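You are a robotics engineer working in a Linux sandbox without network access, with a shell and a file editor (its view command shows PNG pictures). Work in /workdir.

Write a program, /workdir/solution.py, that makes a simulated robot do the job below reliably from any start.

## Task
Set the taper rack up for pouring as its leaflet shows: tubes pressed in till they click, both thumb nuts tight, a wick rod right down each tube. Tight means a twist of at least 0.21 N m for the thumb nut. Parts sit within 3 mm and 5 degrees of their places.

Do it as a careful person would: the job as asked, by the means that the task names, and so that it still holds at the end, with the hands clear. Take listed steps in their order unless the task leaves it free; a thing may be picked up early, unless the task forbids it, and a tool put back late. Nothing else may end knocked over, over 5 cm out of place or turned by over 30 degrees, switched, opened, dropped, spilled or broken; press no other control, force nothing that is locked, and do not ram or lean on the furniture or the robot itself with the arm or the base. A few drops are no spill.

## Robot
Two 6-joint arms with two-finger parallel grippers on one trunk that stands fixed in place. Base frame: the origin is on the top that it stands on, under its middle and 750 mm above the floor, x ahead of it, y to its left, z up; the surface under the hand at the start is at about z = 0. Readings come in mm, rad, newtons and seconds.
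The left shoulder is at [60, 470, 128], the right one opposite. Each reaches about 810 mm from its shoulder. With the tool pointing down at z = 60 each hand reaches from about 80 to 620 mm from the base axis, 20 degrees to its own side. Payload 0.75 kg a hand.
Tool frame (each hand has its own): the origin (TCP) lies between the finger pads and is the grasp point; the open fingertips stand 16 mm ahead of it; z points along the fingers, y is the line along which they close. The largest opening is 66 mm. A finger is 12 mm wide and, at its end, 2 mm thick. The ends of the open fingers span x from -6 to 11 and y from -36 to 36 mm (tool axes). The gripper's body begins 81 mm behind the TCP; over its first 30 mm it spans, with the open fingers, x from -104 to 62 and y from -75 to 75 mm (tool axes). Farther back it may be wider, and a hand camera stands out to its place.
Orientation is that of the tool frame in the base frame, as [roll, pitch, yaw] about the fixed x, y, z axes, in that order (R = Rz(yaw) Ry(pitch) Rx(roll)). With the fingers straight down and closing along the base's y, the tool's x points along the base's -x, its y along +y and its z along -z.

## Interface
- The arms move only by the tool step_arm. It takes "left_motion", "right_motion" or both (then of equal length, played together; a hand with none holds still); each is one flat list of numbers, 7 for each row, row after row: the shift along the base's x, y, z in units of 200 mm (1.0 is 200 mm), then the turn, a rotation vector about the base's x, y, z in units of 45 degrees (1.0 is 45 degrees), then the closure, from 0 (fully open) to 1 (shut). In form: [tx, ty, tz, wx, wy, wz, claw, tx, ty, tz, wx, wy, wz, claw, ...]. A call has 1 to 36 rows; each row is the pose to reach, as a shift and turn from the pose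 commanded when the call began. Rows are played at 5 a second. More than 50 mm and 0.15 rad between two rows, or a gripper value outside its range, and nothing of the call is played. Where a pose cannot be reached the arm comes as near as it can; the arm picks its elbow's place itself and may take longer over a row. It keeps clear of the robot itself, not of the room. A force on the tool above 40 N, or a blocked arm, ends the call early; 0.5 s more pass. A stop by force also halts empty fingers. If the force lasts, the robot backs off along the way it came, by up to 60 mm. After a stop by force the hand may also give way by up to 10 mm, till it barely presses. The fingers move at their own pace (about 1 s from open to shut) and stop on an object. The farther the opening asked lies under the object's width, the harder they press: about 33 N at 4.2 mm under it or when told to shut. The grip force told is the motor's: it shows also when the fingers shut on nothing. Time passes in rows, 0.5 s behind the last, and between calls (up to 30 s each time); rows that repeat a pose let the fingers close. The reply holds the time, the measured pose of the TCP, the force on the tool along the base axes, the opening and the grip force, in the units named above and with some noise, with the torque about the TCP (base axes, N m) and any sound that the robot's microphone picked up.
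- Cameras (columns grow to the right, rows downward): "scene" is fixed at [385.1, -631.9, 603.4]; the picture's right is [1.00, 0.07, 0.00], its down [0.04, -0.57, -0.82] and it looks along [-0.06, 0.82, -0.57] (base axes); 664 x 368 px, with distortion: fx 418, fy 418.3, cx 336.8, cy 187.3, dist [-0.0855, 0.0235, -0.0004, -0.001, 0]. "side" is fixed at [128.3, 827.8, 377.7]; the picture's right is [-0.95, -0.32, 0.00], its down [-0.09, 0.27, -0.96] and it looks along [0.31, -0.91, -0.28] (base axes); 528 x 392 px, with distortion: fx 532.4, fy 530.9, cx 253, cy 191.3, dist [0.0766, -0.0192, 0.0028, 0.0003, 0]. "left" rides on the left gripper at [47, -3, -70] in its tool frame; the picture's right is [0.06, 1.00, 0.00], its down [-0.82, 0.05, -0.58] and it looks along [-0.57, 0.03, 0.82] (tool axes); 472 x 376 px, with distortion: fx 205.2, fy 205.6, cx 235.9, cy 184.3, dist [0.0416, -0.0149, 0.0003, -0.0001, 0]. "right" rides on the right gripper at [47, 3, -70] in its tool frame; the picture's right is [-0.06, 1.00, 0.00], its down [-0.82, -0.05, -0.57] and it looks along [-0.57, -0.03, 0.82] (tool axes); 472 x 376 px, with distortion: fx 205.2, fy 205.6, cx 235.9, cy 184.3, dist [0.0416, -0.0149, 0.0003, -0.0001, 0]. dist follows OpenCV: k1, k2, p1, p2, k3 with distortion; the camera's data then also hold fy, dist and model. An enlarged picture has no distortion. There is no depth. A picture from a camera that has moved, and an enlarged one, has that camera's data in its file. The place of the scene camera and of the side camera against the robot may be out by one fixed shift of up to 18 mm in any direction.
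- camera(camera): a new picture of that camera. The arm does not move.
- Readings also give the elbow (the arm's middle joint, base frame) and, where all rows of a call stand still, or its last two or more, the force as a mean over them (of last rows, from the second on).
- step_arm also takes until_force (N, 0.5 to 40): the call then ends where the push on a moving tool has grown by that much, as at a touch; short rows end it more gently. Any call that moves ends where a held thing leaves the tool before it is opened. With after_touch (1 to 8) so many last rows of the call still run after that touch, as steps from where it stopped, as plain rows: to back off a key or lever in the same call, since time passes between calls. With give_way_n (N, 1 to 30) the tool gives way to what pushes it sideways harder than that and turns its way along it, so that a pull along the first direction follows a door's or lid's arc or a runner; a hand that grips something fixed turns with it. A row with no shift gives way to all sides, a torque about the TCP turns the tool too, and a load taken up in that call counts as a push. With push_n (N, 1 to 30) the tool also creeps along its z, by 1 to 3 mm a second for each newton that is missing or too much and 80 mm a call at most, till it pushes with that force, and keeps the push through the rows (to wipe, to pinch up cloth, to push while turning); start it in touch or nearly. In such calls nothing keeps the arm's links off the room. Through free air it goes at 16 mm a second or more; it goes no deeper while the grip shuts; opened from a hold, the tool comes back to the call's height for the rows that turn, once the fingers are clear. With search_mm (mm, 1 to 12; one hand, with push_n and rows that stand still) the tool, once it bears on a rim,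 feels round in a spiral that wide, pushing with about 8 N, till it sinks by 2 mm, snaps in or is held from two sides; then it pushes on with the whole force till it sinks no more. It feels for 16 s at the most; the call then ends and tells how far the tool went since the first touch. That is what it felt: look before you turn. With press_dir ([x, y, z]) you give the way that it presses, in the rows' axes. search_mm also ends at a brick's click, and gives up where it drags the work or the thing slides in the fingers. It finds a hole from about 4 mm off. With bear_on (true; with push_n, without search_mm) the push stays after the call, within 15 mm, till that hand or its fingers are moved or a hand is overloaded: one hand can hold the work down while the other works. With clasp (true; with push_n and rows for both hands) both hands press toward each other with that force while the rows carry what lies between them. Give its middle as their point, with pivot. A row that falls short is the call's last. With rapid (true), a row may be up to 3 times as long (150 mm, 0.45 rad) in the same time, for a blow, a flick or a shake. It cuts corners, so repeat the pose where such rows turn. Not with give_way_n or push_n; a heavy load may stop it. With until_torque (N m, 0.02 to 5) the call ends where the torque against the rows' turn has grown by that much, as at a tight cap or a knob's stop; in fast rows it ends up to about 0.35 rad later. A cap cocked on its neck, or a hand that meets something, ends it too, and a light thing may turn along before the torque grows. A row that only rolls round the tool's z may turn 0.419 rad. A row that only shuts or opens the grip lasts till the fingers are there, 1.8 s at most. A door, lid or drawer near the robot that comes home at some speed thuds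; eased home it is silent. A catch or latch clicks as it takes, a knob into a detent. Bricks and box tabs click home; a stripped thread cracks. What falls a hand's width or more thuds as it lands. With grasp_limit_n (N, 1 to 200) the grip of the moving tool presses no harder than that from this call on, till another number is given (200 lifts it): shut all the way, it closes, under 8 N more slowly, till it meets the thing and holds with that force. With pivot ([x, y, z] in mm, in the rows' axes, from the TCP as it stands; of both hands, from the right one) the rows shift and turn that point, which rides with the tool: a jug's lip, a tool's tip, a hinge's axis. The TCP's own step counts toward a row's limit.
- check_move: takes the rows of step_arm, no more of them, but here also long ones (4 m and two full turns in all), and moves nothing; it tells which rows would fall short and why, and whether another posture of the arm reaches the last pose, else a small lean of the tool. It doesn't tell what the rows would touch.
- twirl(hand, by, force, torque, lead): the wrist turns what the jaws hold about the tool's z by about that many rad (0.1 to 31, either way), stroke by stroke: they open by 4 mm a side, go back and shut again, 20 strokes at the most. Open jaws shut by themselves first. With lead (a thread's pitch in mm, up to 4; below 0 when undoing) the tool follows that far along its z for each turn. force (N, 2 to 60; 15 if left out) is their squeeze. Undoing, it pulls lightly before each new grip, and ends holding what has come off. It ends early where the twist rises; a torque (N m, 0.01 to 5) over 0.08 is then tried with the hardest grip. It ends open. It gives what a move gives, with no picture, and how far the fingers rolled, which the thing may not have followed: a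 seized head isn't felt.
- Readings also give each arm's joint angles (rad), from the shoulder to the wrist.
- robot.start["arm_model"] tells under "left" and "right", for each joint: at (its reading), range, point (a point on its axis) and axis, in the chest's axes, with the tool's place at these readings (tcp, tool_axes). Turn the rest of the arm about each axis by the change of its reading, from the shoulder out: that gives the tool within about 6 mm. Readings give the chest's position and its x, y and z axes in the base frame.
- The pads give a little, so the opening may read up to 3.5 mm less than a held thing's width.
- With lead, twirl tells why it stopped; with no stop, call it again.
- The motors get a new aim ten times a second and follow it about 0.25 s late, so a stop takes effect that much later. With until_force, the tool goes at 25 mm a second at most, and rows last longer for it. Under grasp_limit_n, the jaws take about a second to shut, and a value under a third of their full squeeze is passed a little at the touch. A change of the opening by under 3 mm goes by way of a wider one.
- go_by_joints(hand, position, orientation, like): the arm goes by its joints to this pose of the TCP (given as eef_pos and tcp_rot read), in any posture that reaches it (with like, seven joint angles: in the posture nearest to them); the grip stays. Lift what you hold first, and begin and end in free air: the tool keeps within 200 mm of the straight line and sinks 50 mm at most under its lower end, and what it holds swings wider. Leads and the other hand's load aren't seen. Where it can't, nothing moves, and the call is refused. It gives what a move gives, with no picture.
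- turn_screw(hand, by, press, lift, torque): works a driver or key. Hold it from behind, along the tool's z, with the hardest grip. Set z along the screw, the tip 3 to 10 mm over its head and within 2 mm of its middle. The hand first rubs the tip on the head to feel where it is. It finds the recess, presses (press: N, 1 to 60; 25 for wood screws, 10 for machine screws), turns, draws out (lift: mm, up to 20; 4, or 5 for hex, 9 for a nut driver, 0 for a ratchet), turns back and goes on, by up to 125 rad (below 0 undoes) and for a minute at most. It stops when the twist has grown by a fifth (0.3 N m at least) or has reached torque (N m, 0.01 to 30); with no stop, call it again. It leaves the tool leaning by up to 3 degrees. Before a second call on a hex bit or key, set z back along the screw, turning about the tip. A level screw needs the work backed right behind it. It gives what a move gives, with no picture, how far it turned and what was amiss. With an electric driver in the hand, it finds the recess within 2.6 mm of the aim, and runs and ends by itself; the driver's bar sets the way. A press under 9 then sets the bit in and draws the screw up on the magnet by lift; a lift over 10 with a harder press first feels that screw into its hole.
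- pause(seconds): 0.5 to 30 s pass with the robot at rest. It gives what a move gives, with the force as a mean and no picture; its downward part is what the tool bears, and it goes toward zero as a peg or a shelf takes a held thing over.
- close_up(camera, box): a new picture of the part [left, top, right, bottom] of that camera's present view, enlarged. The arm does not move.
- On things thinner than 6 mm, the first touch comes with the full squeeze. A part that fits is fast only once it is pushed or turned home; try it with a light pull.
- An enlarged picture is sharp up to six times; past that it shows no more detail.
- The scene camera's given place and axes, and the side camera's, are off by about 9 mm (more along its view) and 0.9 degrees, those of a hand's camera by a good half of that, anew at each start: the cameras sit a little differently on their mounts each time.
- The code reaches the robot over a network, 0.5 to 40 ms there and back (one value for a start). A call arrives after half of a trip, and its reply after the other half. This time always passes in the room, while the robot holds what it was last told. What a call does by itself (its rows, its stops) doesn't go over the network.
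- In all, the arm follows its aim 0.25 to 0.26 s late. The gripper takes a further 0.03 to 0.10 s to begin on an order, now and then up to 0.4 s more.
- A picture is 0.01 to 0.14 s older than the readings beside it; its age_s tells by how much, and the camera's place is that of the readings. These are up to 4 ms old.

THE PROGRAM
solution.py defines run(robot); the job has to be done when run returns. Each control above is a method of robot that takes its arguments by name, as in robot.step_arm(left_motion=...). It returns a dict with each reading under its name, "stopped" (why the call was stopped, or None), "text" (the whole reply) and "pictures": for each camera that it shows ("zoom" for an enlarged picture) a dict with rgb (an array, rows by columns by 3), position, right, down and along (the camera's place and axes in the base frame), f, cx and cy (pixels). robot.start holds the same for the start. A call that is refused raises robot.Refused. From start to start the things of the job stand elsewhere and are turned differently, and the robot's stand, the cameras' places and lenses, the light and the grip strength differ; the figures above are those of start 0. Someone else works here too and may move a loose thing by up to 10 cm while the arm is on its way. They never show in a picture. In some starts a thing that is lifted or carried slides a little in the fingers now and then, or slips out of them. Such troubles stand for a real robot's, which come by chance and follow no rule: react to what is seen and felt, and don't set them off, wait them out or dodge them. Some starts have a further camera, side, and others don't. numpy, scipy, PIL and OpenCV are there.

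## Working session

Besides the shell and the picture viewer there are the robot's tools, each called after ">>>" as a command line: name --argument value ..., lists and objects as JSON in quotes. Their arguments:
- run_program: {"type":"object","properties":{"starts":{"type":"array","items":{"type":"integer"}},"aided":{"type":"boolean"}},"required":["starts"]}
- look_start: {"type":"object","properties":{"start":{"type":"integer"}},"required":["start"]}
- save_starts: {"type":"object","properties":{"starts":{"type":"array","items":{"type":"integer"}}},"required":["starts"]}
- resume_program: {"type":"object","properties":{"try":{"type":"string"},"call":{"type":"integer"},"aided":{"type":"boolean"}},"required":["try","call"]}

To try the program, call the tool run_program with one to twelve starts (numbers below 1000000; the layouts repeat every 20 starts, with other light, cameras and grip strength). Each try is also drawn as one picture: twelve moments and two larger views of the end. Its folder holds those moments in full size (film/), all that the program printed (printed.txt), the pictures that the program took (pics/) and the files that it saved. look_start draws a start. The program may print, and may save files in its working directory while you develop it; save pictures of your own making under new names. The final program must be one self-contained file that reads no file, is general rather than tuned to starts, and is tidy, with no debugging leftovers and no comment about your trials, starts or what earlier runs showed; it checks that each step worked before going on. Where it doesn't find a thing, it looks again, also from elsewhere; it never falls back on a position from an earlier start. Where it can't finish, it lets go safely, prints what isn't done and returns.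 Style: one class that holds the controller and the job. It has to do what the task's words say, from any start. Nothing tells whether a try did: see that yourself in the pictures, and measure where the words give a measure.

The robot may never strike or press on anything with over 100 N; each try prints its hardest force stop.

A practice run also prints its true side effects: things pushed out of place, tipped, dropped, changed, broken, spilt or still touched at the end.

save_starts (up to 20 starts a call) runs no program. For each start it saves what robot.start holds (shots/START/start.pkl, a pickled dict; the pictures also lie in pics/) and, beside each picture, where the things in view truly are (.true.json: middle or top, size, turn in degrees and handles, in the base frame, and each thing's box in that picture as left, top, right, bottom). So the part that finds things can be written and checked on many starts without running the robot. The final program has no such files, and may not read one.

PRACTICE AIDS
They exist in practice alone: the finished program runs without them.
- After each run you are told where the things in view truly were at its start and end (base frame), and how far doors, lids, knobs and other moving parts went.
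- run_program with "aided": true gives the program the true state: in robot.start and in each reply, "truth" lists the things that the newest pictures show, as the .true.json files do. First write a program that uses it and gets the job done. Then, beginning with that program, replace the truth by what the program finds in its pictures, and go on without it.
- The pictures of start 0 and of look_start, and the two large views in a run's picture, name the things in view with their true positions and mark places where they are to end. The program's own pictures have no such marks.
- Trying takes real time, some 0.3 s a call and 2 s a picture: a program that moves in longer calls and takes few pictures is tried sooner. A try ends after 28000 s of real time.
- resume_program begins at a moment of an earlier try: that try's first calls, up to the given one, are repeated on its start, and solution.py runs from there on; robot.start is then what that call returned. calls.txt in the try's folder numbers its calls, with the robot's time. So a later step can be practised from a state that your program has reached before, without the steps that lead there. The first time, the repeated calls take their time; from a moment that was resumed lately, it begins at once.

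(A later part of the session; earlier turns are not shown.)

>>> run_program --starts '[151,152,153,154,155,156,157,158,159,160,163,164]'

```text
start 151: the program ran to its end; ended at 931 s after 567 calls; force stops 0; side effects: none; picture: runs/042_start151/film.png
truly, at the start (base frame, mm): rack base middle [400.0, 134.0, 59.0], turned -96.0 degrees; wick rod middle [447.0, -127.0, 71.0], turned 78.0 degrees; wick rod middle [458.0, -72.0, 71.0], turned 78.0 degrees; wick rod middle [405.0, -59.0, 71.0], turned 78.0 degrees; wick rod middle [392.0, -114.0, 71.0], turned 78.0 degrees; pouring trough middle [203.0, 83.0, 10.0], turned -149.0 degrees; mould tube middle [471.0, 350.0, 59.0], turned 73.0 degrees; mould tube middle [487.0, 403.0, 59.0], turned 73.0 degrees; mould tube middle [434.0, 420.0, 59.0], turned 73.0 degrees; mould tube middle [417.0, 366.0, 59.0], turned 73.0 degrees; thumb nut middle [232.0, 269.0, 8.0], turned 177.0 degrees; thumb nut middle [286.0, -116.0, 8.0], turned -29.0 degrees; rod block middle [426.0, -93.0, 20.0], turned -102.0 degrees; taper rack leaflet middle [606.0, 51.0, 133.0], turned -90.0 degrees; tube block middle [452.0, 385.0, 11.0], turned -107.0 degrees; lantern post middle [410.0, -330.0, 69.0], turned -90.0 degrees
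truly, at the end (base frame, mm): rack base middle [376.0, 143.0, 59.0], turned -107.0 degrees; wick rod middle [370.0, 124.0, 75.0], turned 64.0 degrees; wick rod middle [358.0, 86.0, 75.0], turned 109.0 degrees; wick rod middle [394.0, 200.0, 75.0], turned 95.0 degrees; wick rod middle [383.0, 162.0, 75.0], turned 86.0 degrees; pouring trough middle [376.0, 143.0, 108.0], turned -108.0 degrees; mould tube middle [394.0, 200.0, 57.0], turned 11.0 degrees; mould tube middle [382.0, 162.0, 57.0], turned -32.0 degrees; mould tube middle [359.0, 86.0, 57.0], turned -1.0 degrees; mould tube middle [370.0, 124.0, 57.0], turned 56.0 degrees; thumb nut middle [411.0, 253.0, 114.0], turned -177.0 degrees; thumb nut middle [342.0, 33.0, 114.0], turned 163.0 degrees; lantern post middle [410.0, -390.0, 69.0], turned -90.0 degrees; lantern post middle [410.0, -330.0, 69.0], turned -90.0 degrees; lantern roof middle [295.0, -370.0, 32.0], turned -85.0 degrees; lantern post middle [470.0, -390.0, 69.0], turned -90.0 degrees
ok | wall 1039 clock 931 | latched | 4 | drops {('tube', 2): (2, 0.32), ('rod', 1): (0, 0.81)} | forced drop tube [428. 283. 242.] | Trying again: the tube has left the fingers. | slide -40 | twist [0.38] None | twist [0.38] None | forced drop rod [404. -65. 169.] | Trying again: the rod has left the fingers. | The rack is set up.

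start 152: the program ran to its end; ended at 1107 s after 673 calls; force stops 0; side effects: none; picture: runs/042_start152/film.png
truly, at the start (base frame, mm): rack base middle [421.0, 88.0, 59.0], turned 122.0 degrees; wick rod middle [459.0, -163.0, 71.0], turned 78.0 degrees; wick rod middle [471.0, -109.0, 71.0], turned 78.0 degrees; wick rod middle [418.0, -95.0, 71.0], turned 78.0 degrees; wick rod middle [404.0, -150.0, 71.0], turned 78.0 degrees; pouring trough middle [274.0, 129.0, 10.0], turned 94.0 degrees; mould tube middle [404.0, 289.0, 59.0], turned 78.0 degrees; mould tube middle [416.0, 344.0, 59.0], turned 78.0 degrees; mould tube middle [361.0, 356.0, 59.0], turned 78.0 degrees; mould tube middle [349.0, 301.0, 59.0], turned 78.0 degrees; thumb nut middle [126.0, 146.0, 8.0], turned -152.0 degrees; thumb nut middle [181.0, -114.0, 8.0], turned 81.0 degrees; tube block middle [383.0, 322.0, 11.0], turned -102.0 degrees; rod block middle [438.0, -129.0, 20.0], turned -102.0 degrees; taper rack leaflet middle [641.0, 3.0, 133.0], turned -88.0 degrees; lantern post middle [410.0, -380.0, 69.0], turned -90.0 degrees
truly, at the end (base frame, mm): rack base middle [371.0, 80.0, 59.0], turned 100.0 degrees; wick rod middle [367.0, 100.0, 75.0], turned 112.0 degrees; wick rod middle [382.0, 21.0, 75.0], turned 164.0 degrees; wick rod middle [375.0, 60.0, 75.0], turned 93.0 degrees; wick rod middle [360.0, 139.0, 75.0], turned -149.0 degrees; pouring trough middle [371.0, 81.0, 108.0], turned 100.0 degrees; mould tube middle [361.0, 139.0, 57.0], turned 50.0 degrees; mould tube middle [368.0, 100.0, 57.0], turned -10.0 degrees; mould tube middle [382.0, 21.0, 57.0], turned 73.0 degrees; mould tube middle [375.0, 61.0, 57.0], turned 55.0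 degrees; thumb nut middle [351.0, 193.0, 114.0], turned 73.0 degrees; thumb nut middle [392.0, -33.0, 114.0], turned -61.0 degrees; lantern post middle [410.0, -380.0, 69.0], turned -90.0 degrees; lantern post middle [410.0, -440.0, 69.0], turned -90.0 degrees; lantern roof middle [295.0, -420.0, 32.0], turned -85.0 degrees; lantern post middle [470.0, -380.0, 69.0], turned -90.0 degrees
ok | wall 1197 clock 1107 | latched | 4 | drops {('tube', 3): (1, 0.77), ('rod', 4): (0, 0.58)} | forced drop tube [418. 341. 217.] | Trying again: the tube has left the fingers. | slide -64 | Trying again: the nut is no longer where it was seen. | Trying again: the nut has been moved. | twist [0.32] None | Trying again: the hand met something in its way. | twist [0.34] None | forced drop rod [ 470. -106.  155.] | Trying again: the rod has left the fingers. | The rack is set up.

start 153: the program ran to its end; ended at 1028 s after 605 calls; force stops 0; side effects: none; picture: runs/042_start153/film.png
truly, at the start (base frame, mm): rack base middle [345.0, 87.0, 59.0], turned 0.0 degrees; wick rod middle [295.0, -188.0, 71.0], turned 59.0 degrees; wick rod middle [324.0, -140.0, 71.0], turned 59.0 degrees; wick rod middle [279.0, -110.0, 71.0], turned 59.0 degrees; wick rod middle [248.0, -158.0, 71.0], turned 59.0 degrees; pouring trough middle [120.0, 80.0, 10.0], turned 77.0 degrees; mould tube middle [390.0, 225.0, 59.0], turned 68.0 degrees; mould tube middle [411.0, 276.0, 59.0], turned 68.0 degrees; mould tube middle [359.0, 298.0, 59.0], turned 68.0 degrees; mould tube middle [338.0, 246.0, 59.0], turned 68.0 degrees; thumb nut middle [224.0, 344.0, 8.0], turned 37.0 degrees; thumb nut middle [252.0, 17.0, 8.0], turned -74.0 degrees; rod block middle [287.0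, -149.0, 20.0], turned -121.0 degrees; tube block middle [374.0, 261.0, 11.0], turned -112.0 degrees; lantern post middle [360.0, -330.0, 69.0], turned -90.0 degrees; lantern post middle [420.0, -330.0, 69.0], turned -90.0 degrees
truly, at the end (base frame, mm): rack base middle [342.0, 106.0, 59.0], turned 8.0 degrees; wick rod middle [322.0, 103.0, 75.0], turned 50.0 degrees; wick rod middle [283.0, 97.0, 75.0], turned 92.0 degrees; wick rod middle [401.0, 115.0, 75.0], turned 97.0 degrees; wick rod middle [362.0, 108.0, 75.0], turned 92.0 degrees; pouring trough middle [342.0, 106.0, 108.0], turned -172.0 degrees; mould tube middle [322.0, 103.0, 57.0], turned 120.0 degrees; mould tube middle [282.0, 97.0, 57.0], turned 128.0 degrees; mould tube middle [401.0, 115.0, 57.0], turned 82.0 degrees; mould tube middle [362.0, 109.0, 57.0], turned 86.0 degrees; thumb nut middle [228.0, 89.0, 114.0], turned -83.0 degrees; thumb nut middle [456.0, 123.0, 114.0], turned 132.0 degrees; lantern post middle [360.0, -390.0, 69.0], turned -90.0 degrees; lantern post middle [360.0, -330.0, 69.0], turned -90.0 degrees; lantern post middle [420.0, -390.0, 69.0], turned -90.0 degrees; lantern post middle [420.0, -330.0, 69.0], turned -90.0 degrees
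ok | wall 1095 clock 1028 | latched | 4 | drops {('tube', 4): (2, 0.66), ('nut', 1): (2, 0.42)} | forced drop tube [339. 156. 241.] | Trying again: the tube has left the fingers. | slide -51 | forced drop nut [262. 239. 204.] | Trying again: the nut has left the fingers. | twist [0.38] None | twist [0.34] None | The rack is set up.

start 154: the program ran to its end; ended at 1056 s after 608 calls; force stops 0; side effects: none; picture: runs/042_start154/film.png
truly, at the start (base frame, mm): rack base middle [385.0, 69.0, 59.0], turned -85.0 degrees; wick rod middle [399.0, -220.0, 71.0], turned 85.0 degrees; wick rod middle [405.0, -164.0, 71.0], turned 85.0 degrees; wick rod middle [350.0, -157.0, 71.0], turned 85.0 degrees; wick rod middle [344.0, -213.0, 71.0], turned 85.0 degrees; pouring trough middle [196.0, 51.0, 10.0], turned -142.0 degrees; mould tube middle [415.0, 290.0, 59.0], turned 95.0 degrees; mould tube middle [411.0, 346.0, 59.0], turned 95.0 degrees; mould tube middle [355.0, 341.0, 59.0], turned 95.0 degrees; mould tube middle [359.0, 285.0, 59.0], turned 95.0 degrees; thumb nut middle [294.0, 190.0, 8.0], turned -8.0 degrees; thumb nut middle [248.0, -108.0, 8.0], turned 11.0 degrees; tube block middle [385.0, 315.0, 11.0], turned -85.0 degrees; rod block middle [375.0, -189.0, 20.0], turned -95.0 degrees; taper rack leaflet middle [633.0, 90.0, 133.0], turned -92.0 degrees; lantern post middle [410.0, -380.0, 69.0], turned -90.0 degrees
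truly, at the end (base frame, mm): rack base middle [370.0, 64.0, 59.0], turned -92.0 degrees; wick rod middle [371.0, 85.0, 75.0], turned 93.0 degrees; wick rod middle [369.0, 45.0, 75.0], turned 17.0 degrees; wick rod middle [368.0, 4.0, 75.0], turned -99.0 degrees; wick rod middle [372.0, 124.0, 75.0], turned 105.0 degrees; pouring trough middle [370.0, 64.0, 108.0], turned -92.0 degrees; mould tube middle [372.0, 124.0, 57.0], turned 54.0 degrees; mould tube middle [371.0, 84.0, 57.0], turned 71.0 degrees; mould tube middle [368.0, 5.0, 57.0], turned 51.0 degrees; mould tube middle [370.0, 44.0, 57.0], turned 63.0 degrees; thumb nut middle [374.0, 179.0, 114.0], turned -170.0 degrees; thumb nut middle [366.0, -50.0, 114.0], turned 150.0 degrees; lantern post middle [410.0, -380.0, 69.0], turned -90.0 degrees; lantern post middle [410.0, -440.0, 69.0], turned -90.0 degrees; lantern roof middle [295.0, -420.0, 32.0], turned -85.0 degrees; lantern post middle [470.0, -380.0, 69.0], turned -90.0 degrees
ok | wall 1151 clock 1056 | latched | 4 | drops {('nut', 1): (2, 0.35), ('rod', 3): (1, 0.62)} | slide 65 | forced drop nut [281. 155. 177.] | Trying again: the nut has left the fingers. | twist [0.34] None | twist [0.38] None | forced drop rod [ 364. -154.  233.] | Trying again: the rod has left the fingers. | The rack is set up.

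start 155: the program ran to its end; ended at 884 s after 526 calls; force stops 0; side effects: none; picture: runs/042_start155/film.png
truly, at the start (base frame, mm): rack base middle [403.0, 176.0, 59.0], turned 105.0 degrees; wick rod middle [417.0, -82.0, 71.0], turned 105.0 degrees; wick rod middle [403.0, -28.0, 71.0], turned 105.0 degrees; wick rod middle [350.0, -40.0, 71.0], turned 105.0 degrees; wick rod middle [363.0, -95.0, 71.0], turned 105.0 degrees; pouring trough middle [152.0, 239.0, 10.0], turned -93.0 degrees; mould tube middle [475.0, 374.0, 59.0], turned 77.0 degrees; mould tube middle [487.0, 428.0, 59.0], turned 77.0 degrees; mould tube middle [433.0, 440.0, 59.0], turned 77.0 degrees; mould tube middle [421.0, 386.0, 59.0], turned 77.0 degrees; thumb nut middle [246.0, 422.0, 8.0], turned 129.0 degrees; thumb nut middle [227.0, 10.0, 8.0], turned -153.0 degrees; lantern post middle [410.0, -340.0, 69.0], turned -90.0 degrees; lantern base middle [380.0, -510.0, 14.0], turned -90.0 degrees; lantern post middle [470.0, -340.0, 69.0], turned -90.0 degrees; lantern post middle [410.0, -280.0, 69.0], turned -90.0 degrees
truly, at the end (base frame, mm): rack base middle [380.0, 178.0, 59.0], turned 95.0 degrees; wick rod middle [384.0, 118.0, 75.0], turned 118.0 degrees; wick rod middle [378.0, 199.0, 75.0], turned 101.0 degrees; wick rod middle [375.0, 238.0, 75.0], turned 150.0 degrees; wick rod middle [381.0, 158.0, 75.0], turned -101.0 degrees; pouring trough middle [380.0, 178.0, 108.0], turned -86.0 degrees; mould tube middle [375.0, 238.0, 57.0], turned 34.0 degrees; mould tube middle [378.0, 198.0, 57.0], turned -7.0 degrees; mould tube middle [384.0, 118.0, 57.0], turned 2.0 degrees; mould tube middle [381.0, 158.0, 57.0], turned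 27.0 degrees; thumb nut middle [370.0, 293.0, 114.0], turned 62.0 degrees; thumb nut middle [389.0, 64.0, 114.0], turned 45.0 degrees; lantern post middle [410.0, -340.0, 69.0], turned -90.0 degrees; lantern post middle [410.0, -280.0, 69.0], turned -90.0 degrees; lantern roof middle [295.0, -320.0, 32.0], turned -85.0 degrees; lantern post middle [470.0, -340.0, 69.0], turned -90.0 degrees
ok | wall 972 clock 884 | latched | 4 | drops {('tube', 1): (0, 0.61), ('rod', 3): (2, 0.41)} | forced drop tube [438. 443. 118.] | slide -48 | twist [0.38] None | twist [0.38] None | forced drop rod [371.  40. 316.] | Trying again: the rod has left the fingers. | The rack is set up.

start 156: the program ran to its end; ended at 777 s after 478 calls; force stops 0; side effects: none; picture: runs/042_start156/film.png
truly, at the start (base frame, mm): rack base middle [353.0, 159.0, 59.0], turned -74.0 degrees; wick rod middle [485.0, -101.0, 71.0], turned 79.0 degrees; wick rod middle [496.0, -47.0, 71.0], turned 79.0 degrees; wick rod middle [442.0, -35.0, 71.0], turned 79.0 degrees; wick rod middle [430.0, -90.0, 71.0], turned 79.0 degrees; pouring trough middle [136.0, 171.0, 10.0], turned -120.0 degrees; mould tube middle [399.0, 404.0, 59.0], turned 101.0 degrees; mould tube middle [388.0, 459.0, 59.0], turned 101.0 degrees; mould tube middle [333.0, 449.0, 59.0], turned 101.0 degrees; mould tube middle [344.0, 394.0, 59.0], turned 101.0 degrees; thumb nut middle [213.0, 386.0, 8.0], turned -39.0 degrees; thumb nut middle [313.0, -56.0, 8.0], turned 13.0 degrees; lantern post middle [410.0, -340.0, 69.0], turned -90.0 degrees; lantern base middle [380.0, -510.0, 14.0], turned -90.0 degrees; lantern post middle [470.0, -340.0, 69.0], turned -90.0 degrees; lantern post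 middle [410.0, -280.0, 69.0], turned -90.0 degrees
truly, at the end (base frame, mm): rack base middle [351.0, 158.0, 59.0], turned -76.0 degrees; wick rod middle [356.0, 139.0, 75.0], turned 130.0 degrees; wick rod middle [366.0, 100.0, 75.0], turned 119.0 degrees; wick rod middle [336.0, 216.0, 75.0], turned 87.0 degrees; wick rod middle [346.0, 177.0, 75.0], turned 60.0 degrees; pouring trough middle [351.0, 158.0, 108.0], turned -76.0 degrees; mould tube middle [346.0, 177.0, 57.0], turned 74.0 degrees; mould tube middle [336.0, 216.0, 57.0], turned 49.0 degrees; mould tube middle [366.0, 100.0, 57.0], turned 83.0 degrees; mould tube middle [356.0, 139.0, 57.0], turned 60.0 degrees; thumb nut middle [322.0, 269.0, 114.0], turned -56.0 degrees; thumb nut middle [380.0, 47.0, 114.0], turned -121.0 degrees; lantern post middle [410.0, -340.0, 69.0], turned -90.0 degrees; lantern post middle [410.0, -280.0, 69.0], turned -90.0 degrees; lantern roof middle [295.0, -320.0, 32.0], turned -85.0 degrees; tube block middle [365.0, 427.0, 11.0], turned -80.0 degrees
ok | wall 905 clock 777 | latched | 4 | drops {('tube', 2): (0, 0.54), ('nut', 1): (2, 0.25)} | forced drop tube [349. 400. 116.] | Trying again: the trough is no longer where it was seen. | Trying again: the trough has been moved. | slide 49 | forced drop nut [248. 367. 191.] | Trying again: the nut has left the fingers. | twist [0.38] None | twist [0.38] None | The rack is set up.

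start 157: the program ran to its end; ended at 2119 s after 1171 calls; force stops 0; side effects: none; picture: runs/042_start157/film.png
truly, at the start (base frame, mm): rack base middle [393.0, 67.0, 59.0], turned -109.0 degrees; wick rod middle [420.0, -193.0, 71.0], turned 102.0 degrees; wick rod middle [409.0, -138.0, 71.0], turned 102.0 degrees; wick rod middle [355.0, -148.0, 71.0], turned 102.0 degrees; wick rod middle [365.0, -203.0, 71.0], turned 102.0 degrees; pouring trough middle [269.0, 81.0, 10.0], turned -88.0 degrees; mould tube middle [313.0, 276.0, 59.0], turned 64.0 degrees; mould tube middle [338.0, 326.0, 59.0], turned 64.0 degrees; mould tube middle [287.0, 351.0, 59.0], turned 64.0 degrees; mould tube middle [263.0, 301.0, 59.0], turned 64.0 degrees; thumb nut middle [152.0, 143.0, 8.0], turned -48.0 degrees; thumb nut middle [131.0, -63.0, 8.0], turned -75.0 degrees; rod block middle [388.0, -171.0, 20.0], turned -78.0 degrees; taper rack leaflet middle [623.0, -38.0, 133.0], turned -95.0 degrees; tube block middle [300.0, 313.0, 11.0], turned -116.0 degrees; lantern post middle [410.0, -380.0, 69.0], turned -90.0 degrees
truly, at the end (base frame, mm): rack base middle [393.0, 67.0, 59.0], turned -109.0 degrees; wick rod middle [402.0, -205.0, 92.0], turned 124.0 degrees; wick rod middle [373.0, 10.0, 75.0], turned -12.0 degrees; wick rod middle [399.0, 86.0, 75.0], turned 71.0 degrees; wick rod middle [412.0, 124.0, 75.0], turned 93.0 degrees; pouring trough middle [392.0, 67.0, 108.0], turned 71.0 degrees; mould tube middle [399.0, 86.0, 57.0], turned 77.0 degrees; mould tube middle [412.0, 124.0, 57.0], turned 7.0 degrees; mould tube middle [374.0, 10.0, 57.0], turned 65.0 degrees; mould tube middle [386.0, 48.0, 57.0], turned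 25.0 degrees; thumb nut middle [430.0, 176.0, 114.0], turned -73.0 degrees; thumb nut middle [356.0, -42.0, 114.0], turned 80.0 degrees; lantern post middle [410.0, -380.0, 69.0], turned -90.0 degrees; lantern post middle [410.0, -440.0, 69.0], turned -90.0 degrees; lantern roof middle [295.0, -420.0, 32.0], turned -85.0 degrees; tube block middle [300.0, 314.0, 11.0], turned -116.0 degrees
ok | wall 1974 clock 2119 | latched | 3 | drops {('tube', 3): (2, 0.58), ('rod', 3): (0, 0.94)} | forced drop tube [375. 165. 251.] | Trying again: the tube has left the fingers. | Trying again: the fingers did not shut on the trough. | Trying again: the trough has been moved. | slide -59 | Trying again: the nut is not between the fingers. | twist [0.32] None | twist [0.3] None | forced drop rod [ 426. -189.  170.] | Trying again: the rod has left the fingers. | Trying again: no further rod is to be had. | Trying again: a tube stands loose. | Left for later: a tube stands loose. | Trying again: a tube stands loose. | Trying again: a tube stands loose. | Trying again: a tube stands loose. | Giving up: a tube stands loose. | Not done: 1 tubes to click in.

start 158: the program ran to its end; ended at 1950 s after 1109 calls; force stops 0; side effects: tr rods tipped; picture: runs/042_start158/film.png
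truly, at the start (base frame, mm): rack base middle [342.0, 112.0, 59.0], turned -82.0 degrees; wick rod middle [437.0, -128.0, 71.0], turned 93.0 degrees; wick rod middle [434.0, -72.0, 71.0], turned 93.0 degrees; wick rod middle [379.0, -73.0, 71.0], turned 93.0 degrees; wick rod middle [381.0, -130.0, 71.0], turned 93.0 degrees; pouring trough middle [145.0, -23.0, 10.0], turned 100.0 degrees; mould tube middle [412.0, 333.0, 59.0], turned 90.0 degrees; mould tube middle [412.0, 389.0, 59.0], turned 90.0 degrees; mould tube middle [356.0, 389.0, 59.0], turned 90.0 degrees; mould tube middle [356.0, 333.0, 59.0], turned 90.0 degrees; thumb nut middle [204.0, 221.0, 8.0], turned -168.0 degrees; thumb nut middle [232.0, 32.0, 8.0], turned 103.0 degrees; rod block middle [408.0, -101.0, 20.0], turned -87.0 degrees; tube block middle [384.0, 361.0, 11.0], turned -90.0 degrees; taper rack leaflet middle [579.0, 139.0, 133.0], turned -89.0 degrees; lantern post middle [360.0, -330.0, 69.0], turned -90.0 degrees
truly, at the end (base frame, mm): rack base middle [319.0, 114.0, 59.0], turned -93.0 degrees; wick rod middle [228.0, 152.0, 6.0], turned 95.0 degrees; wick rod middle [189.0, 23.0, 18.0], turned -71.0 degrees; wick rod middle [322.0, 173.0, 75.0], turned 135.0 degrees; wick rod middle [334.0, 171.0, 118.0], turned 166.0 degrees; pouring trough middle [319.0, 113.0, 108.0], turned 87.0 degrees; mould tube middle [322.0, 174.0, 57.0], turned -34.0 degrees; mould tube middle [320.0, 134.0, 57.0], turned 71.0 degrees; mould tube middle [316.0, 54.0, 57.0], turned 68.0 degrees; mould tube middle [318.0, 94.0, 57.0], turned 48.0 degrees; thumb nut middle [324.0, 229.0, 114.0], turned -163.0 degrees; thumb nut middle [314.0, -1.0, 114.0], turned -48.0 degrees; lantern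 post middle [360.0, -390.0, 69.0], turned -90.0 degrees; lantern post middle [360.0, -330.0, 69.0], turned -90.0 degrees; lantern post middle [420.0, -390.0, 69.0], turned -90.0 degrees; lantern post middle [420.0, -330.0, 69.0], turned -90.0 degrees
ok | wall 1839 clock 1950 | latched | 4 | drops {('tube', 4): (1, 0.3), ('nut', 1): (2, 0.69)} | forced drop tube [420. 328. 167.] | Trying again: the tube has left the fingers. | slide -35 | forced drop nut [299. 213. 188.] | Trying again: the nut has left the fingers. | Trying again: the nut has left the fingers. | twist [0.38] None | twist [0.38] None | Trying again: the hand met something in its way. | Trying again: the arm does not get where it should. | Trying again: the rod is not down its tube. | Trying again: the rod block is not to be seen. | Trying again: the arm does not get where it should. | Trying again: the arm does not get where it should. | Trying again: the rod block is not to be seen. | Trying again: the arm does not get where it should. | Trying again: the arm does not get where it should. | Trying again: the arm does not get where it should. | Trying again: the arm does not get where it should. | Trying again: the arm does not get where it should. | Trying again: the arm does not get where it should. | Trying again: the arm does not get where it should. | Giving up: the arm does not get where it should. | Trying again: the arm does not get where it should. | Not done: 3 rods to put in.

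start 159: the program ran to its end; ended at 914 s after 544 calls; force stops 0; side effects: none; picture: runs/042_start159/film.png
truly, at the start (base frame, mm): rack base middle [411.0, 54.0, 59.0], turned -92.0 degrees; wick rod middle [357.0, -222.0, 71.0], turned 92.0 degrees; wick rod middle [355.0, -166.0, 71.0], turned 92.0 degrees; wick rod middle [300.0, -167.0, 71.0], turned 92.0 degrees; wick rod middle [301.0, -223.0, 71.0], turned 92.0 degrees; pouring trough middle [240.0, 88.0, 10.0], turned 59.0 degrees; mould tube middle [423.0, 282.0, 59.0], turned 88.0 degrees; mould tube middle [424.0, 338.0, 59.0], turned 88.0 degrees; mould tube middle [368.0, 340.0, 59.0], turned 88.0 degrees; mould tube middle [367.0, 284.0, 59.0], turned 88.0 degrees; thumb nut middle [239.0, 280.0, 8.0], turned 77.0 degrees; thumb nut middle [94.0, 16.0, 8.0], turned -119.0 degrees; tube block middle [396.0, 311.0, 11.0], turned -92.0 degrees; rod block middle [329.0, -194.0, 20.0], turned -88.0 degrees; taper rack leaflet middle [599.0, 37.0, 133.0], turned -90.0 degrees; lantern post middle [410.0, -380.0, 69.0], turned -90.0 degrees
truly, at the end (base frame, mm): rack base middle [410.0, 54.0, 59.0], turned -93.0 degrees; wick rod middle [410.0, 74.0, 75.0], turned -175.0 degrees; wick rod middle [407.0, -6.0, 75.0], turned 86.0 degrees; wick rod middle [408.0, 34.0, 75.0], turned 110.0 degrees; wick rod middle [413.0, 114.0, 75.0], turned 122.0 degrees; pouring trough middle [410.0, 54.0, 108.0], turned 87.0 degrees; mould tube middle [413.0, 114.0, 57.0], turned 49.0 degrees; mould tube middle [411.0, 74.0, 57.0], turned 69.0 degrees; mould tube middle [406.0, -6.0, 57.0], turned 56.0 degrees; mould tube middle [409.0, 34.0, 57.0], turned 56.0 degrees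; thumb nut middle [416.0, 169.0, 114.0], turned -102.0 degrees; thumb nut middle [403.0, -61.0, 114.0], turned -140.0 degrees; lantern post middle [410.0, -380.0, 69.0], turned -90.0 degrees; lantern post middle [410.0, -440.0, 69.0], turned -90.0 degrees; lantern roof middle [295.0, -420.0, 32.0], turned -85.0 degrees; lantern post middle [470.0, -380.0, 69.0], turned -90.0 degrees
ok | wall 1055 clock 914 | latched | 4 | drops {('nut', 2): (1, 0.39), ('rod', 4): (2, 0.74)} | slide -65 | Trying again: the trough does not go down over the studs. | twist [0.38] None | forced drop nut [ 95.  23. 110.] | Trying again: the nut has left the fingers. | twist [0.38] None | forced drop rod [369. -90. 275.] | Trying again: the rod has left the fingers. | The rack is set up.

start 160: the program ran to its end; ended at 1126 s after 644 calls; force stops 0; side effects: none; picture: runs/042_start160/film.png
truly, at the start (base frame, mm): rack base middle [428.0, 66.0, 59.0], turned -95.0 degrees; wick rod middle [450.0, -219.0, 71.0], turned 111.0 degrees; wick rod middle [430.0, -167.0, 71.0], turned 111.0 degrees; wick rod middle [379.0, -185.0, 71.0], turned 111.0 degrees; wick rod middle [397.0, -238.0, 71.0], turned 111.0 degrees; pouring trough middle [145.0, 189.0, 10.0], turned 70.0 degrees; mould tube middle [478.0, 301.0, 59.0], turned 106.0 degrees; mould tube middle [463.0, 355.0, 59.0], turned 106.0 degrees; mould tube middle [409.0, 340.0, 59.0], turned 106.0 degrees; mould tube middle [424.0, 286.0, 59.0], turned 106.0 degrees; thumb nut middle [318.0, 288.0, 8.0], turned 50.0 degrees; thumb nut middle [286.0, 16.0, 8.0], turned 78.0 degrees; tube block middle [444.0, 320.0, 11.0], turned -74.0 degrees; rod block middle [415.0, -202.0, 20.0], turned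 -69.0 degrees; taper rack leaflet middle [630.0, 198.0, 133.0], turned -87.0 degrees; lantern post middle [410.0, -380.0, 69.0], turned -90.0 degrees
truly, at the end (base frame, mm): rack base middle [402.0, 66.0, 59.0], turned -106.0 degrees; wick rod middle [397.0, 47.0, 75.0], turned 137.0 degrees; wick rod middle [385.0, 9.0, 75.0], turned 150.0 degrees; wick rod middle [408.0, 85.0, 75.0], turned 160.0 degrees; wick rod middle [420.0, 123.0, 75.0], turned 146.0 degrees; pouring trough middle [402.0, 66.0, 108.0], turned -106.0 degrees; mould tube middle [419.0, 123.0, 57.0], turned 43.0 degrees; mould tube middle [408.0, 85.0, 57.0], turned 66.0 degrees; mould tube middle [385.0, 8.0, 57.0], turned 71.0 degrees; mould tube middle [397.0, 47.0, 57.0], turned 62.0 degrees; thumb nut middle [435.0, 176.0, 114.0], turned 46.0 degrees; thumb nut middle [370.0, -45.0, 114.0], turned 63.0 degrees; lantern post middle [410.0, -380.0, 69.0], turned -90.0 degrees; lantern post middle [410.0, -440.0, 69.0], turned -90.0 degrees; lantern roof middle [295.0, -420.0, 32.0], turned -85.0 degrees; lantern post middle [470.0, -380.0, 69.0], turned -90.0 degrees
ok | wall 1180 clock 1126 | latched | 4 | drops {('tube', 3): (0, 0.84), ('nut', 2): (2, 0.49)} | forced drop tube [461. 354. 129.] | Trying again: the tube has left the fingers. | slide -70 | twist [0.38] None | Trying again: a tube stands loose. | Left for later: a tube stands loose. | forced drop nut [259. -14. 177.] | Trying again: the nut has left the fingers. | Trying again: no further nut is to be had. | twist [0.38] None | Trying again: a tube stands loose. | Left for later: a tube stands loose. | Trying again: a tube stands loose. | Left for later: a tube stands loose. | Trying again: a tube stands loose. | Left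 for later: a tube stands loose. | The rack is set up.

start 163: the program ran to its end; ended at 1783 s after 1068 calls; force stops 0; side effects: none; picture: runs/042_start163/film.png
truly, at the start (base frame, mm): rack base middle [391.0, 61.0, 59.0], turned 92.0 degrees; wick rod middle [420.0, -216.0, 71.0], turned 57.0 degrees; wick rod middle [451.0, -170.0, 71.0], turned 57.0 degrees; wick rod middle [406.0, -138.0, 71.0], turned 57.0 degrees; wick rod middle [374.0, -184.0, 71.0], turned 57.0 degrees; pouring trough middle [194.0, 89.0, 10.0], turned -123.0 degrees; mould tube middle [477.0, 280.0, 59.0], turned 92.0 degrees; mould tube middle [475.0, 336.0, 59.0], turned 92.0 degrees; mould tube middle [419.0, 334.0, 59.0], turned 92.0 degrees; mould tube middle [421.0, 278.0, 59.0], turned 92.0 degrees; thumb nut middle [228.0, 299.0, 8.0], turned -120.0 degrees; thumb nut middle [189.0, -72.0, 8.0], turned 116.0 degrees; tube block middle [448.0, 307.0, 11.0], turned -88.0 degrees; rod block middle [413.0, -177.0, 20.0], turned -123.0 degrees; taper rack leaflet middle [637.0, 57.0, 133.0], turned -92.0 degrees; lantern post middle [410.0, -380.0, 69.0], turned -90.0 degrees
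truly, at the end (base frame, mm): rack base middle [391.0, 61.0, 59.0], turned 92.0 degrees; wick rod middle [378.0, -21.0, 120.0], turned -180.0 degrees; wick rod middle [392.0, 41.0, 75.0], turned 123.0 degrees; wick rod middle [390.0, 81.0, 75.0], turned 110.0 degrees; wick rod middle [389.0, 121.0, 75.0], turned 132.0 degrees; pouring trough middle [391.0, 61.0, 108.0], turned 92.0 degrees; mould tube middle [389.0, 121.0, 57.0], turned 50.0 degrees; mould tube middle [390.0, 81.0, 57.0], turned 73.0 degrees; mould tube middle [393.0, 1.0, 57.0], turned 59.0 degrees; mould tube middle [392.0, 41.0, 57.0], turned 67.0 degrees; thumb nut middle [387.0, 176.0, 114.0], turned -92.0 degrees; thumb nut middle [394.0, -54.0, 114.0], turned -5.0 degrees; lantern post middle [410.0, -380.0, 69.0], turned -90.0 degrees; lantern post middle [410.0, -440.0, 69.0], turned -90.0 degrees; lantern roof middle [295.0, -420.0, 32.0], turned -85.0 degrees; lantern post middle [470.0, -380.0, 69.0], turned -90.0 degrees
ok | wall 1763 clock 1783 | latched | 4 | drops {('nut', 2): (2, 0.54), ('rod', 2): (2, 0.76)} | slide -66 | twist [0.26] None | forced drop nut [305. -58. 181.] | Trying again: the nut has left the fingers. | twist [0.3] None | forced drop rod [375. -63. 273.] | Trying again: the rod has left the fingers. | Trying again: the fingers met something on the way down. | Trying again: the fingers met something on the way down. | Trying again: the fingers met something on the way down. | Trying again: the fingers met something on the way down. | Trying again: the fingers met something on the way down. | Trying again: the fingers met something on the way down. | Trying again: the fingers met something on the way down. | Trying again: the fingers met something on the way down.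 | Trying again: the fingers met something on the way down. | Trying again: the fingers met something on the way down. | Trying again: the fingers met something on the way down. | Trying again: the fingers met something on the way down. | Trying again: the hand met something in its way. | Trying again: the fingers met something on the way down. | Giving up: the fingers met something on the way down. | Not done: 1 rods to put in.

start 164: the program ran to its end; ended at 907 s after 553 calls; force stops 0; side effects: none; picture: runs/042_start164/film.png
truly, at the start (base frame, mm): rack base middle [395.0, 77.0, 59.0], turned -99.0 degrees; wick rod middle [453.0, -185.0, 71.0], turned 94.0 degrees; wick rod middle [449.0, -129.0, 71.0], turned 94.0 degrees; wick rod middle [395.0, -130.0, 71.0], turned 94.0 degrees; wick rod middle [397.0, -187.0, 71.0], turned 94.0 degrees; pouring trough middle [186.0, 133.0, 10.0], turned -160.0 degrees; mould tube middle [433.0, 270.0, 59.0], turned 98.0 degrees; mould tube middle [425.0, 325.0, 59.0], turned 98.0 degrees; mould tube middle [370.0, 318.0, 59.0], turned 98.0 degrees; mould tube middle [377.0, 262.0, 59.0], turned 98.0 degrees; thumb nut middle [176.0, 245.0, 8.0], turned 85.0 degrees; thumb nut middle [268.0, -126.0, 8.0], turned -3.0 degrees; rod block middle [424.0, -158.0, 20.0], turned -86.0 degrees; taper rack leaflet middle [612.0, -33.0, 133.0], turned -92.0 degrees; tube block middle [401.0, 294.0, 11.0], turned -82.0 degrees; lantern post middle [410.0, -380.0, 69.0], turned -90.0 degrees
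truly, at the end (base frame, mm): rack base middle [395.0, 77.0, 59.0], turned -99.0 degrees; wick rod middle [392.0, 56.0, 75.0], turned 130.0 degrees; wick rod middle [386.0, 18.0, 75.0], turned 77.0 degrees; wick rod middle [398.0, 96.0, 75.0], turned 79.0 degrees; wick rod middle [404.0, 136.0, 75.0], turned -109.0 degrees; pouring trough middle [395.0, 77.0, 108.0], turned -99.0 degrees; mould tube middle [405.0, 136.0, 57.0], turned 52.0 degrees; mould tube middle [398.0, 96.0, 57.0], turned 57.0 degrees; mould tube middle [386.0, 17.0, 57.0], turned 70.0 degrees; mould tube middle [392.0, 57.0, 57.0], turned 60.0 degrees; thumb nut middle [413.0, 190.0, 114.0], turned 115.0 degrees; thumb nut middle [378.0, -37.0, 114.0], turned -82.0 degrees; lantern post middle [410.0, -380.0, 69.0], turned -90.0 degrees; lantern post middle [410.0, -440.0, 69.0], turned -90.0 degrees; lantern roof middle [295.0, -420.0, 32.0], turned -85.0 degrees; lantern post middle [470.0, -380.0, 69.0], turned -90.0 degrees
ok | wall 998 clock 907 | latched | 4 | drops {('tube', 3): (0, 0.84), ('rod', 1): (0, 0.82)} | forced drop tube [415. 332. 130.] | Trying again: the tube has left the fingers. | slide -38 | twist [0.38] None | twist [0.38] None | forced drop rod [ 394. -181.  168.] | Trying again: the rod has left the fingers. | The rack is set up.
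```

```bash
cd /workdir && ls && wc -l src/*.py && grep -v "TRUE\|  spot\|over stud" runs/042_start158/out.txt | cut -c1-200 | tail -70
```

```text
E_rack.pkl
E_rods.pkl
E_trough.pkl
E_tubes.pkl
__pycache__
base0.py
build.sh
ck.py
ck_data.py
dev.py
e1.py
f2.py
fing.pkl
geo.py
heldrods.pkl
ims.pkl
k2.py
kin.py
last.py
lay.py
lib.py
m3.py
meas.py
mont.py
ns.py
ns2.py
old
p1.py
p10.py
p11.py
p12.py
p13.py
p14.py
p15.py
p16.py
p17.py
p18.py
p19.py
p2.py
p20.py
p21.py
p22.py
p23.py
p24.py
p25.py
p26.py
p27.py
p28.py
p29.py
p3.py
p30.py
p31.py
p32.py
p4.py
p5.py
p6.py
p7.py
p8.py
p9.py
pics
rd.sh
reach.py
reg.py
replay.py
runs
shots
show.py
solution.py
src
start0
summ.py
t1.py
t10.py
t11.py
t12.py
t13.py
t14.py
t15.py
t16.py
t17.py
t18.py
t2.py
t3.py
t4.py
t5.py
t6.py
t7.py
t8.py
t9.py
tw.py
v1.py
v2.py
v3.py
v4.py
v5.py
v6.py
v7.py
v8.py
v9.py
vis.py
w1.py
w10.py
w2.py
w3.py
w4.py
w5.py
w6.py
w7.py
w8.py
w9.py
x_a.py
x_drop.py
x_drop2.py
x_e.py
x_nut.py
x_settle.py
x_slide.py
x_tube.py
x_tw.py
y1.pkl
y1.py
y2.py
z1.py
z2.py
   190 src/1geo.py
   217 src/2vis.py
   159 src/3shapes.py
   171 src/4find.py
   457 src/5job.py
   337 src/6steps.py
   461 src/7more.py
    56 src/7zrun.py
   102 src/8dev.py
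     4 src/9run.py
  2154 total
Trying again: the arm does not get where it should.
#876 t1539 ===== set_rod
#879 t1544 locate left rack True 0.81 [321.82 111.27  87.39] moved [-0.1  -0.05 -0.07  0.12 -0.42 -0.03]
seat rod -60 None
seat rod -20 None
seat rod 20 None
#890 t1551 locate right rod block True 0.62 [ 390.22 -355.86    0.06] moved [-0.01  0.07  0.06  1.92  0.09 -0.27]
#897 t1562 locate right rod block False 0.35 [236.  72.  72.] moved [ -0.02   0.02   7.82 -20.58 -56.26   0.01]
#903 t1576 locate right rod block False 0.50 [260.  48.  60.] moved [ -0.02  -0.01   1.48  21.92 -45.69   0.07]
Trying again: the arm does not get where it should.
#909 t1592 ===== set_rod
#913 t1600 locate left rack True 0.81 [321.65 111.38  87.45] moved [-0.07 -0.02  0.07  0.2  -0.1   0.05]
seat rod -60 None
seat rod -20 None
seat rod 20 None
#923 t1614 locate left rod block False 0.50 [ 228. -292.    6.] moved [ -0.03   0.01  -0.8   12.86 -27.48   0.04]
#926 t1617 locate left rod block False 0.53 [ 364. -332.   84.] moved [ -0.14   0.24   5.56 -18.61 -38.02   2.43]
#930 t1625 locate left rod block False 0.33 [252.  52.  60.] moved [ -0.01  -0.01   3.51   9.03 -16.31  -0.1 ]
#934 t1632 locate left rod block False 0.48 [260.  44.  72.] moved [ -0.03  -0.     7.75  12.47 -80.86   0.06]
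#938 t1640 locate left rod block False 0.48 [ 68. 424.  36.] moved [-0.02  0.01  8.87 16.04 -2.45 -0.57]
#944 t1653 locate left rod block False 0.38 [256. 116.  60.] moved [ -0.     0.01   0.69 -12.81  -8.02   0.08]
#950 t1667 locate left rod block False 0.54 [ 376. -344.   84.] moved [ -0.01  -0.03   5.98 -11.48 -17.55  -0.03]
#953 t1672 locate left rod block True 0.59 [333.46  76.04  87.28] moved [ -0.02  -0.    21.32  -6.2  -74.77   0.02]
Trying again: the arm does not get where it should.
#959 t1687 ===== set_rod
#962 t1692 locate left rack True 0.81 [321.6  111.4   87.46] moved [-0.18 -0.07  0.02  0.28 -0.76 -0.24]
seat rod -60 None
seat rod -20 None
seat rod 20 None
#973 t1699 locate right rod block True 0.78 [ 390.67 -362.3     0.02] moved [-0.02  0.1   0.02  2.01 -2.46 -0.78]
#980 t1710 locate right rod block False 0.38 [236.  72.  72.] moved [ -0.    -0.    14.49  36.12 -36.33  -0.06]
#986 t1723 locate right rod block False 0.43 [260.  40.  54.] moved [  0.01  -0.    -9.73  30.88 -28.8    0.25]
Trying again: the arm does not get where it should.
#992 t1740 ===== set_rod
#996 t1748 locate left rack True 0.81 [321.57 111.27  87.45] moved [-0.08 -0.08 -0.01  0.2  -0.28  0.02]
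seat rod -60 None
seat rod -20 None
seat rod 20 None
#1006 t1760 locate left rod block False 0.49 [ 228. -288.    6.] moved [ -0.02   0.02  -0.86  11.43 -30.61   0.08]
#1009 t1763 locate left rod block False 0.50 [ 364. -328.   84.] moved [ -0.08   0.1    5.89 -24.14 -38.96   0.55]
#1013 t1771 locate left rod block False 0.40 [256.  48.  60.] moved [-0.01 -0.   -0.08  1.1  -1.06  0.03]
#1017 t1779 locate left rod block False 0.37 [264.  40.  60.] moved [ -0.02  -0.01   5.09  33.46 -76.2    0.01]
#1021 t1787 locate left rod block False 0.43 [ 68. 424.  36.] moved [-0.01 -0.01  9.41 16.06 -2.1  -0.19]
#1027 t1799 locate left rod block False 0.45 [256. 116.  60.] moved [ -0.03  -0.01  -7.01  22.26 -54.69  -0.05]
Trying again: the arm does not get where it should.
#1033 t1815 ===== set_rod
#1036 t1819 locate left rack True 0.81 [321.62 111.4   87.43] moved [-0.1  -0.1  -0.02  0.6  -0.5   0.01]
seat rod -60 None
seat rod -20 None
seat rod 20 None
#1047 t1827 locate right rod block True 0.63 [ 390.38 -356.97    0.11] moved [-0.01  0.13  0.12  1.91 -1.01 -0.35]
#1054 t1838 locate right rod block False 0.47 [240.  68.  72.] moved [  0.01   0.     4.72  -0.54 -12.07  -0.05]
#1060 t1851 locate right rod block False 0.44 [260.  44.  60.] moved [  0.    -0.03   4.27  21.51 -40.55   0.05]
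Trying again: the arm does not get where it should.
#1066 t1867 ===== set_rod
#1070 t1876 locate left rack True 0.81 [321.98 111.39  87.4 ] moved [-0.1  -0.05 -0.03  0.22 -0.79  0.22]
seat rod -60 None
seat rod -20 None
seat rod 20 None
#1080 t1888 locate left rod block False 0.47 [ 228. -288.    6.] moved [ -0.04   0.01  -0.89  11.96 -31.     0.23]
#1083 t1891 locate left rod block False 0.50 [ 368. -328.   78.] moved [ -0.1    0.08  11.62 -21.16 -37.24   0.23]
#1087 t1899 locate left rod block False 0.35 [256.  48.  60.] moved [ -0.01  -0.01   4.15  10.17 -10.07  -0.14]
#1091 t1907 locate left rod block False 0.38 [264.  40.  60.] moved [ 0.    0.   -1.59  0.03 -0.26  0.03]
#1095 t1915 locate left rod block False 0.37 [ 68. 424.  30.] moved [ -0.01  -0.01 -17.86  38.99   6.43  -0.2 ]
#1101 t1927 locate left rod block False 0.41 [256. 116.  60.] moved [ -0.01  -0.01  -5.1   22.11 -36.45  -0.03]
Giving up: the arm does not get where it should.
#1107 t1943 ===== finish
Trying again: the arm does not get where it should.
#1108 t1948 ===== finish
Not done: 3 rods to put in.
```

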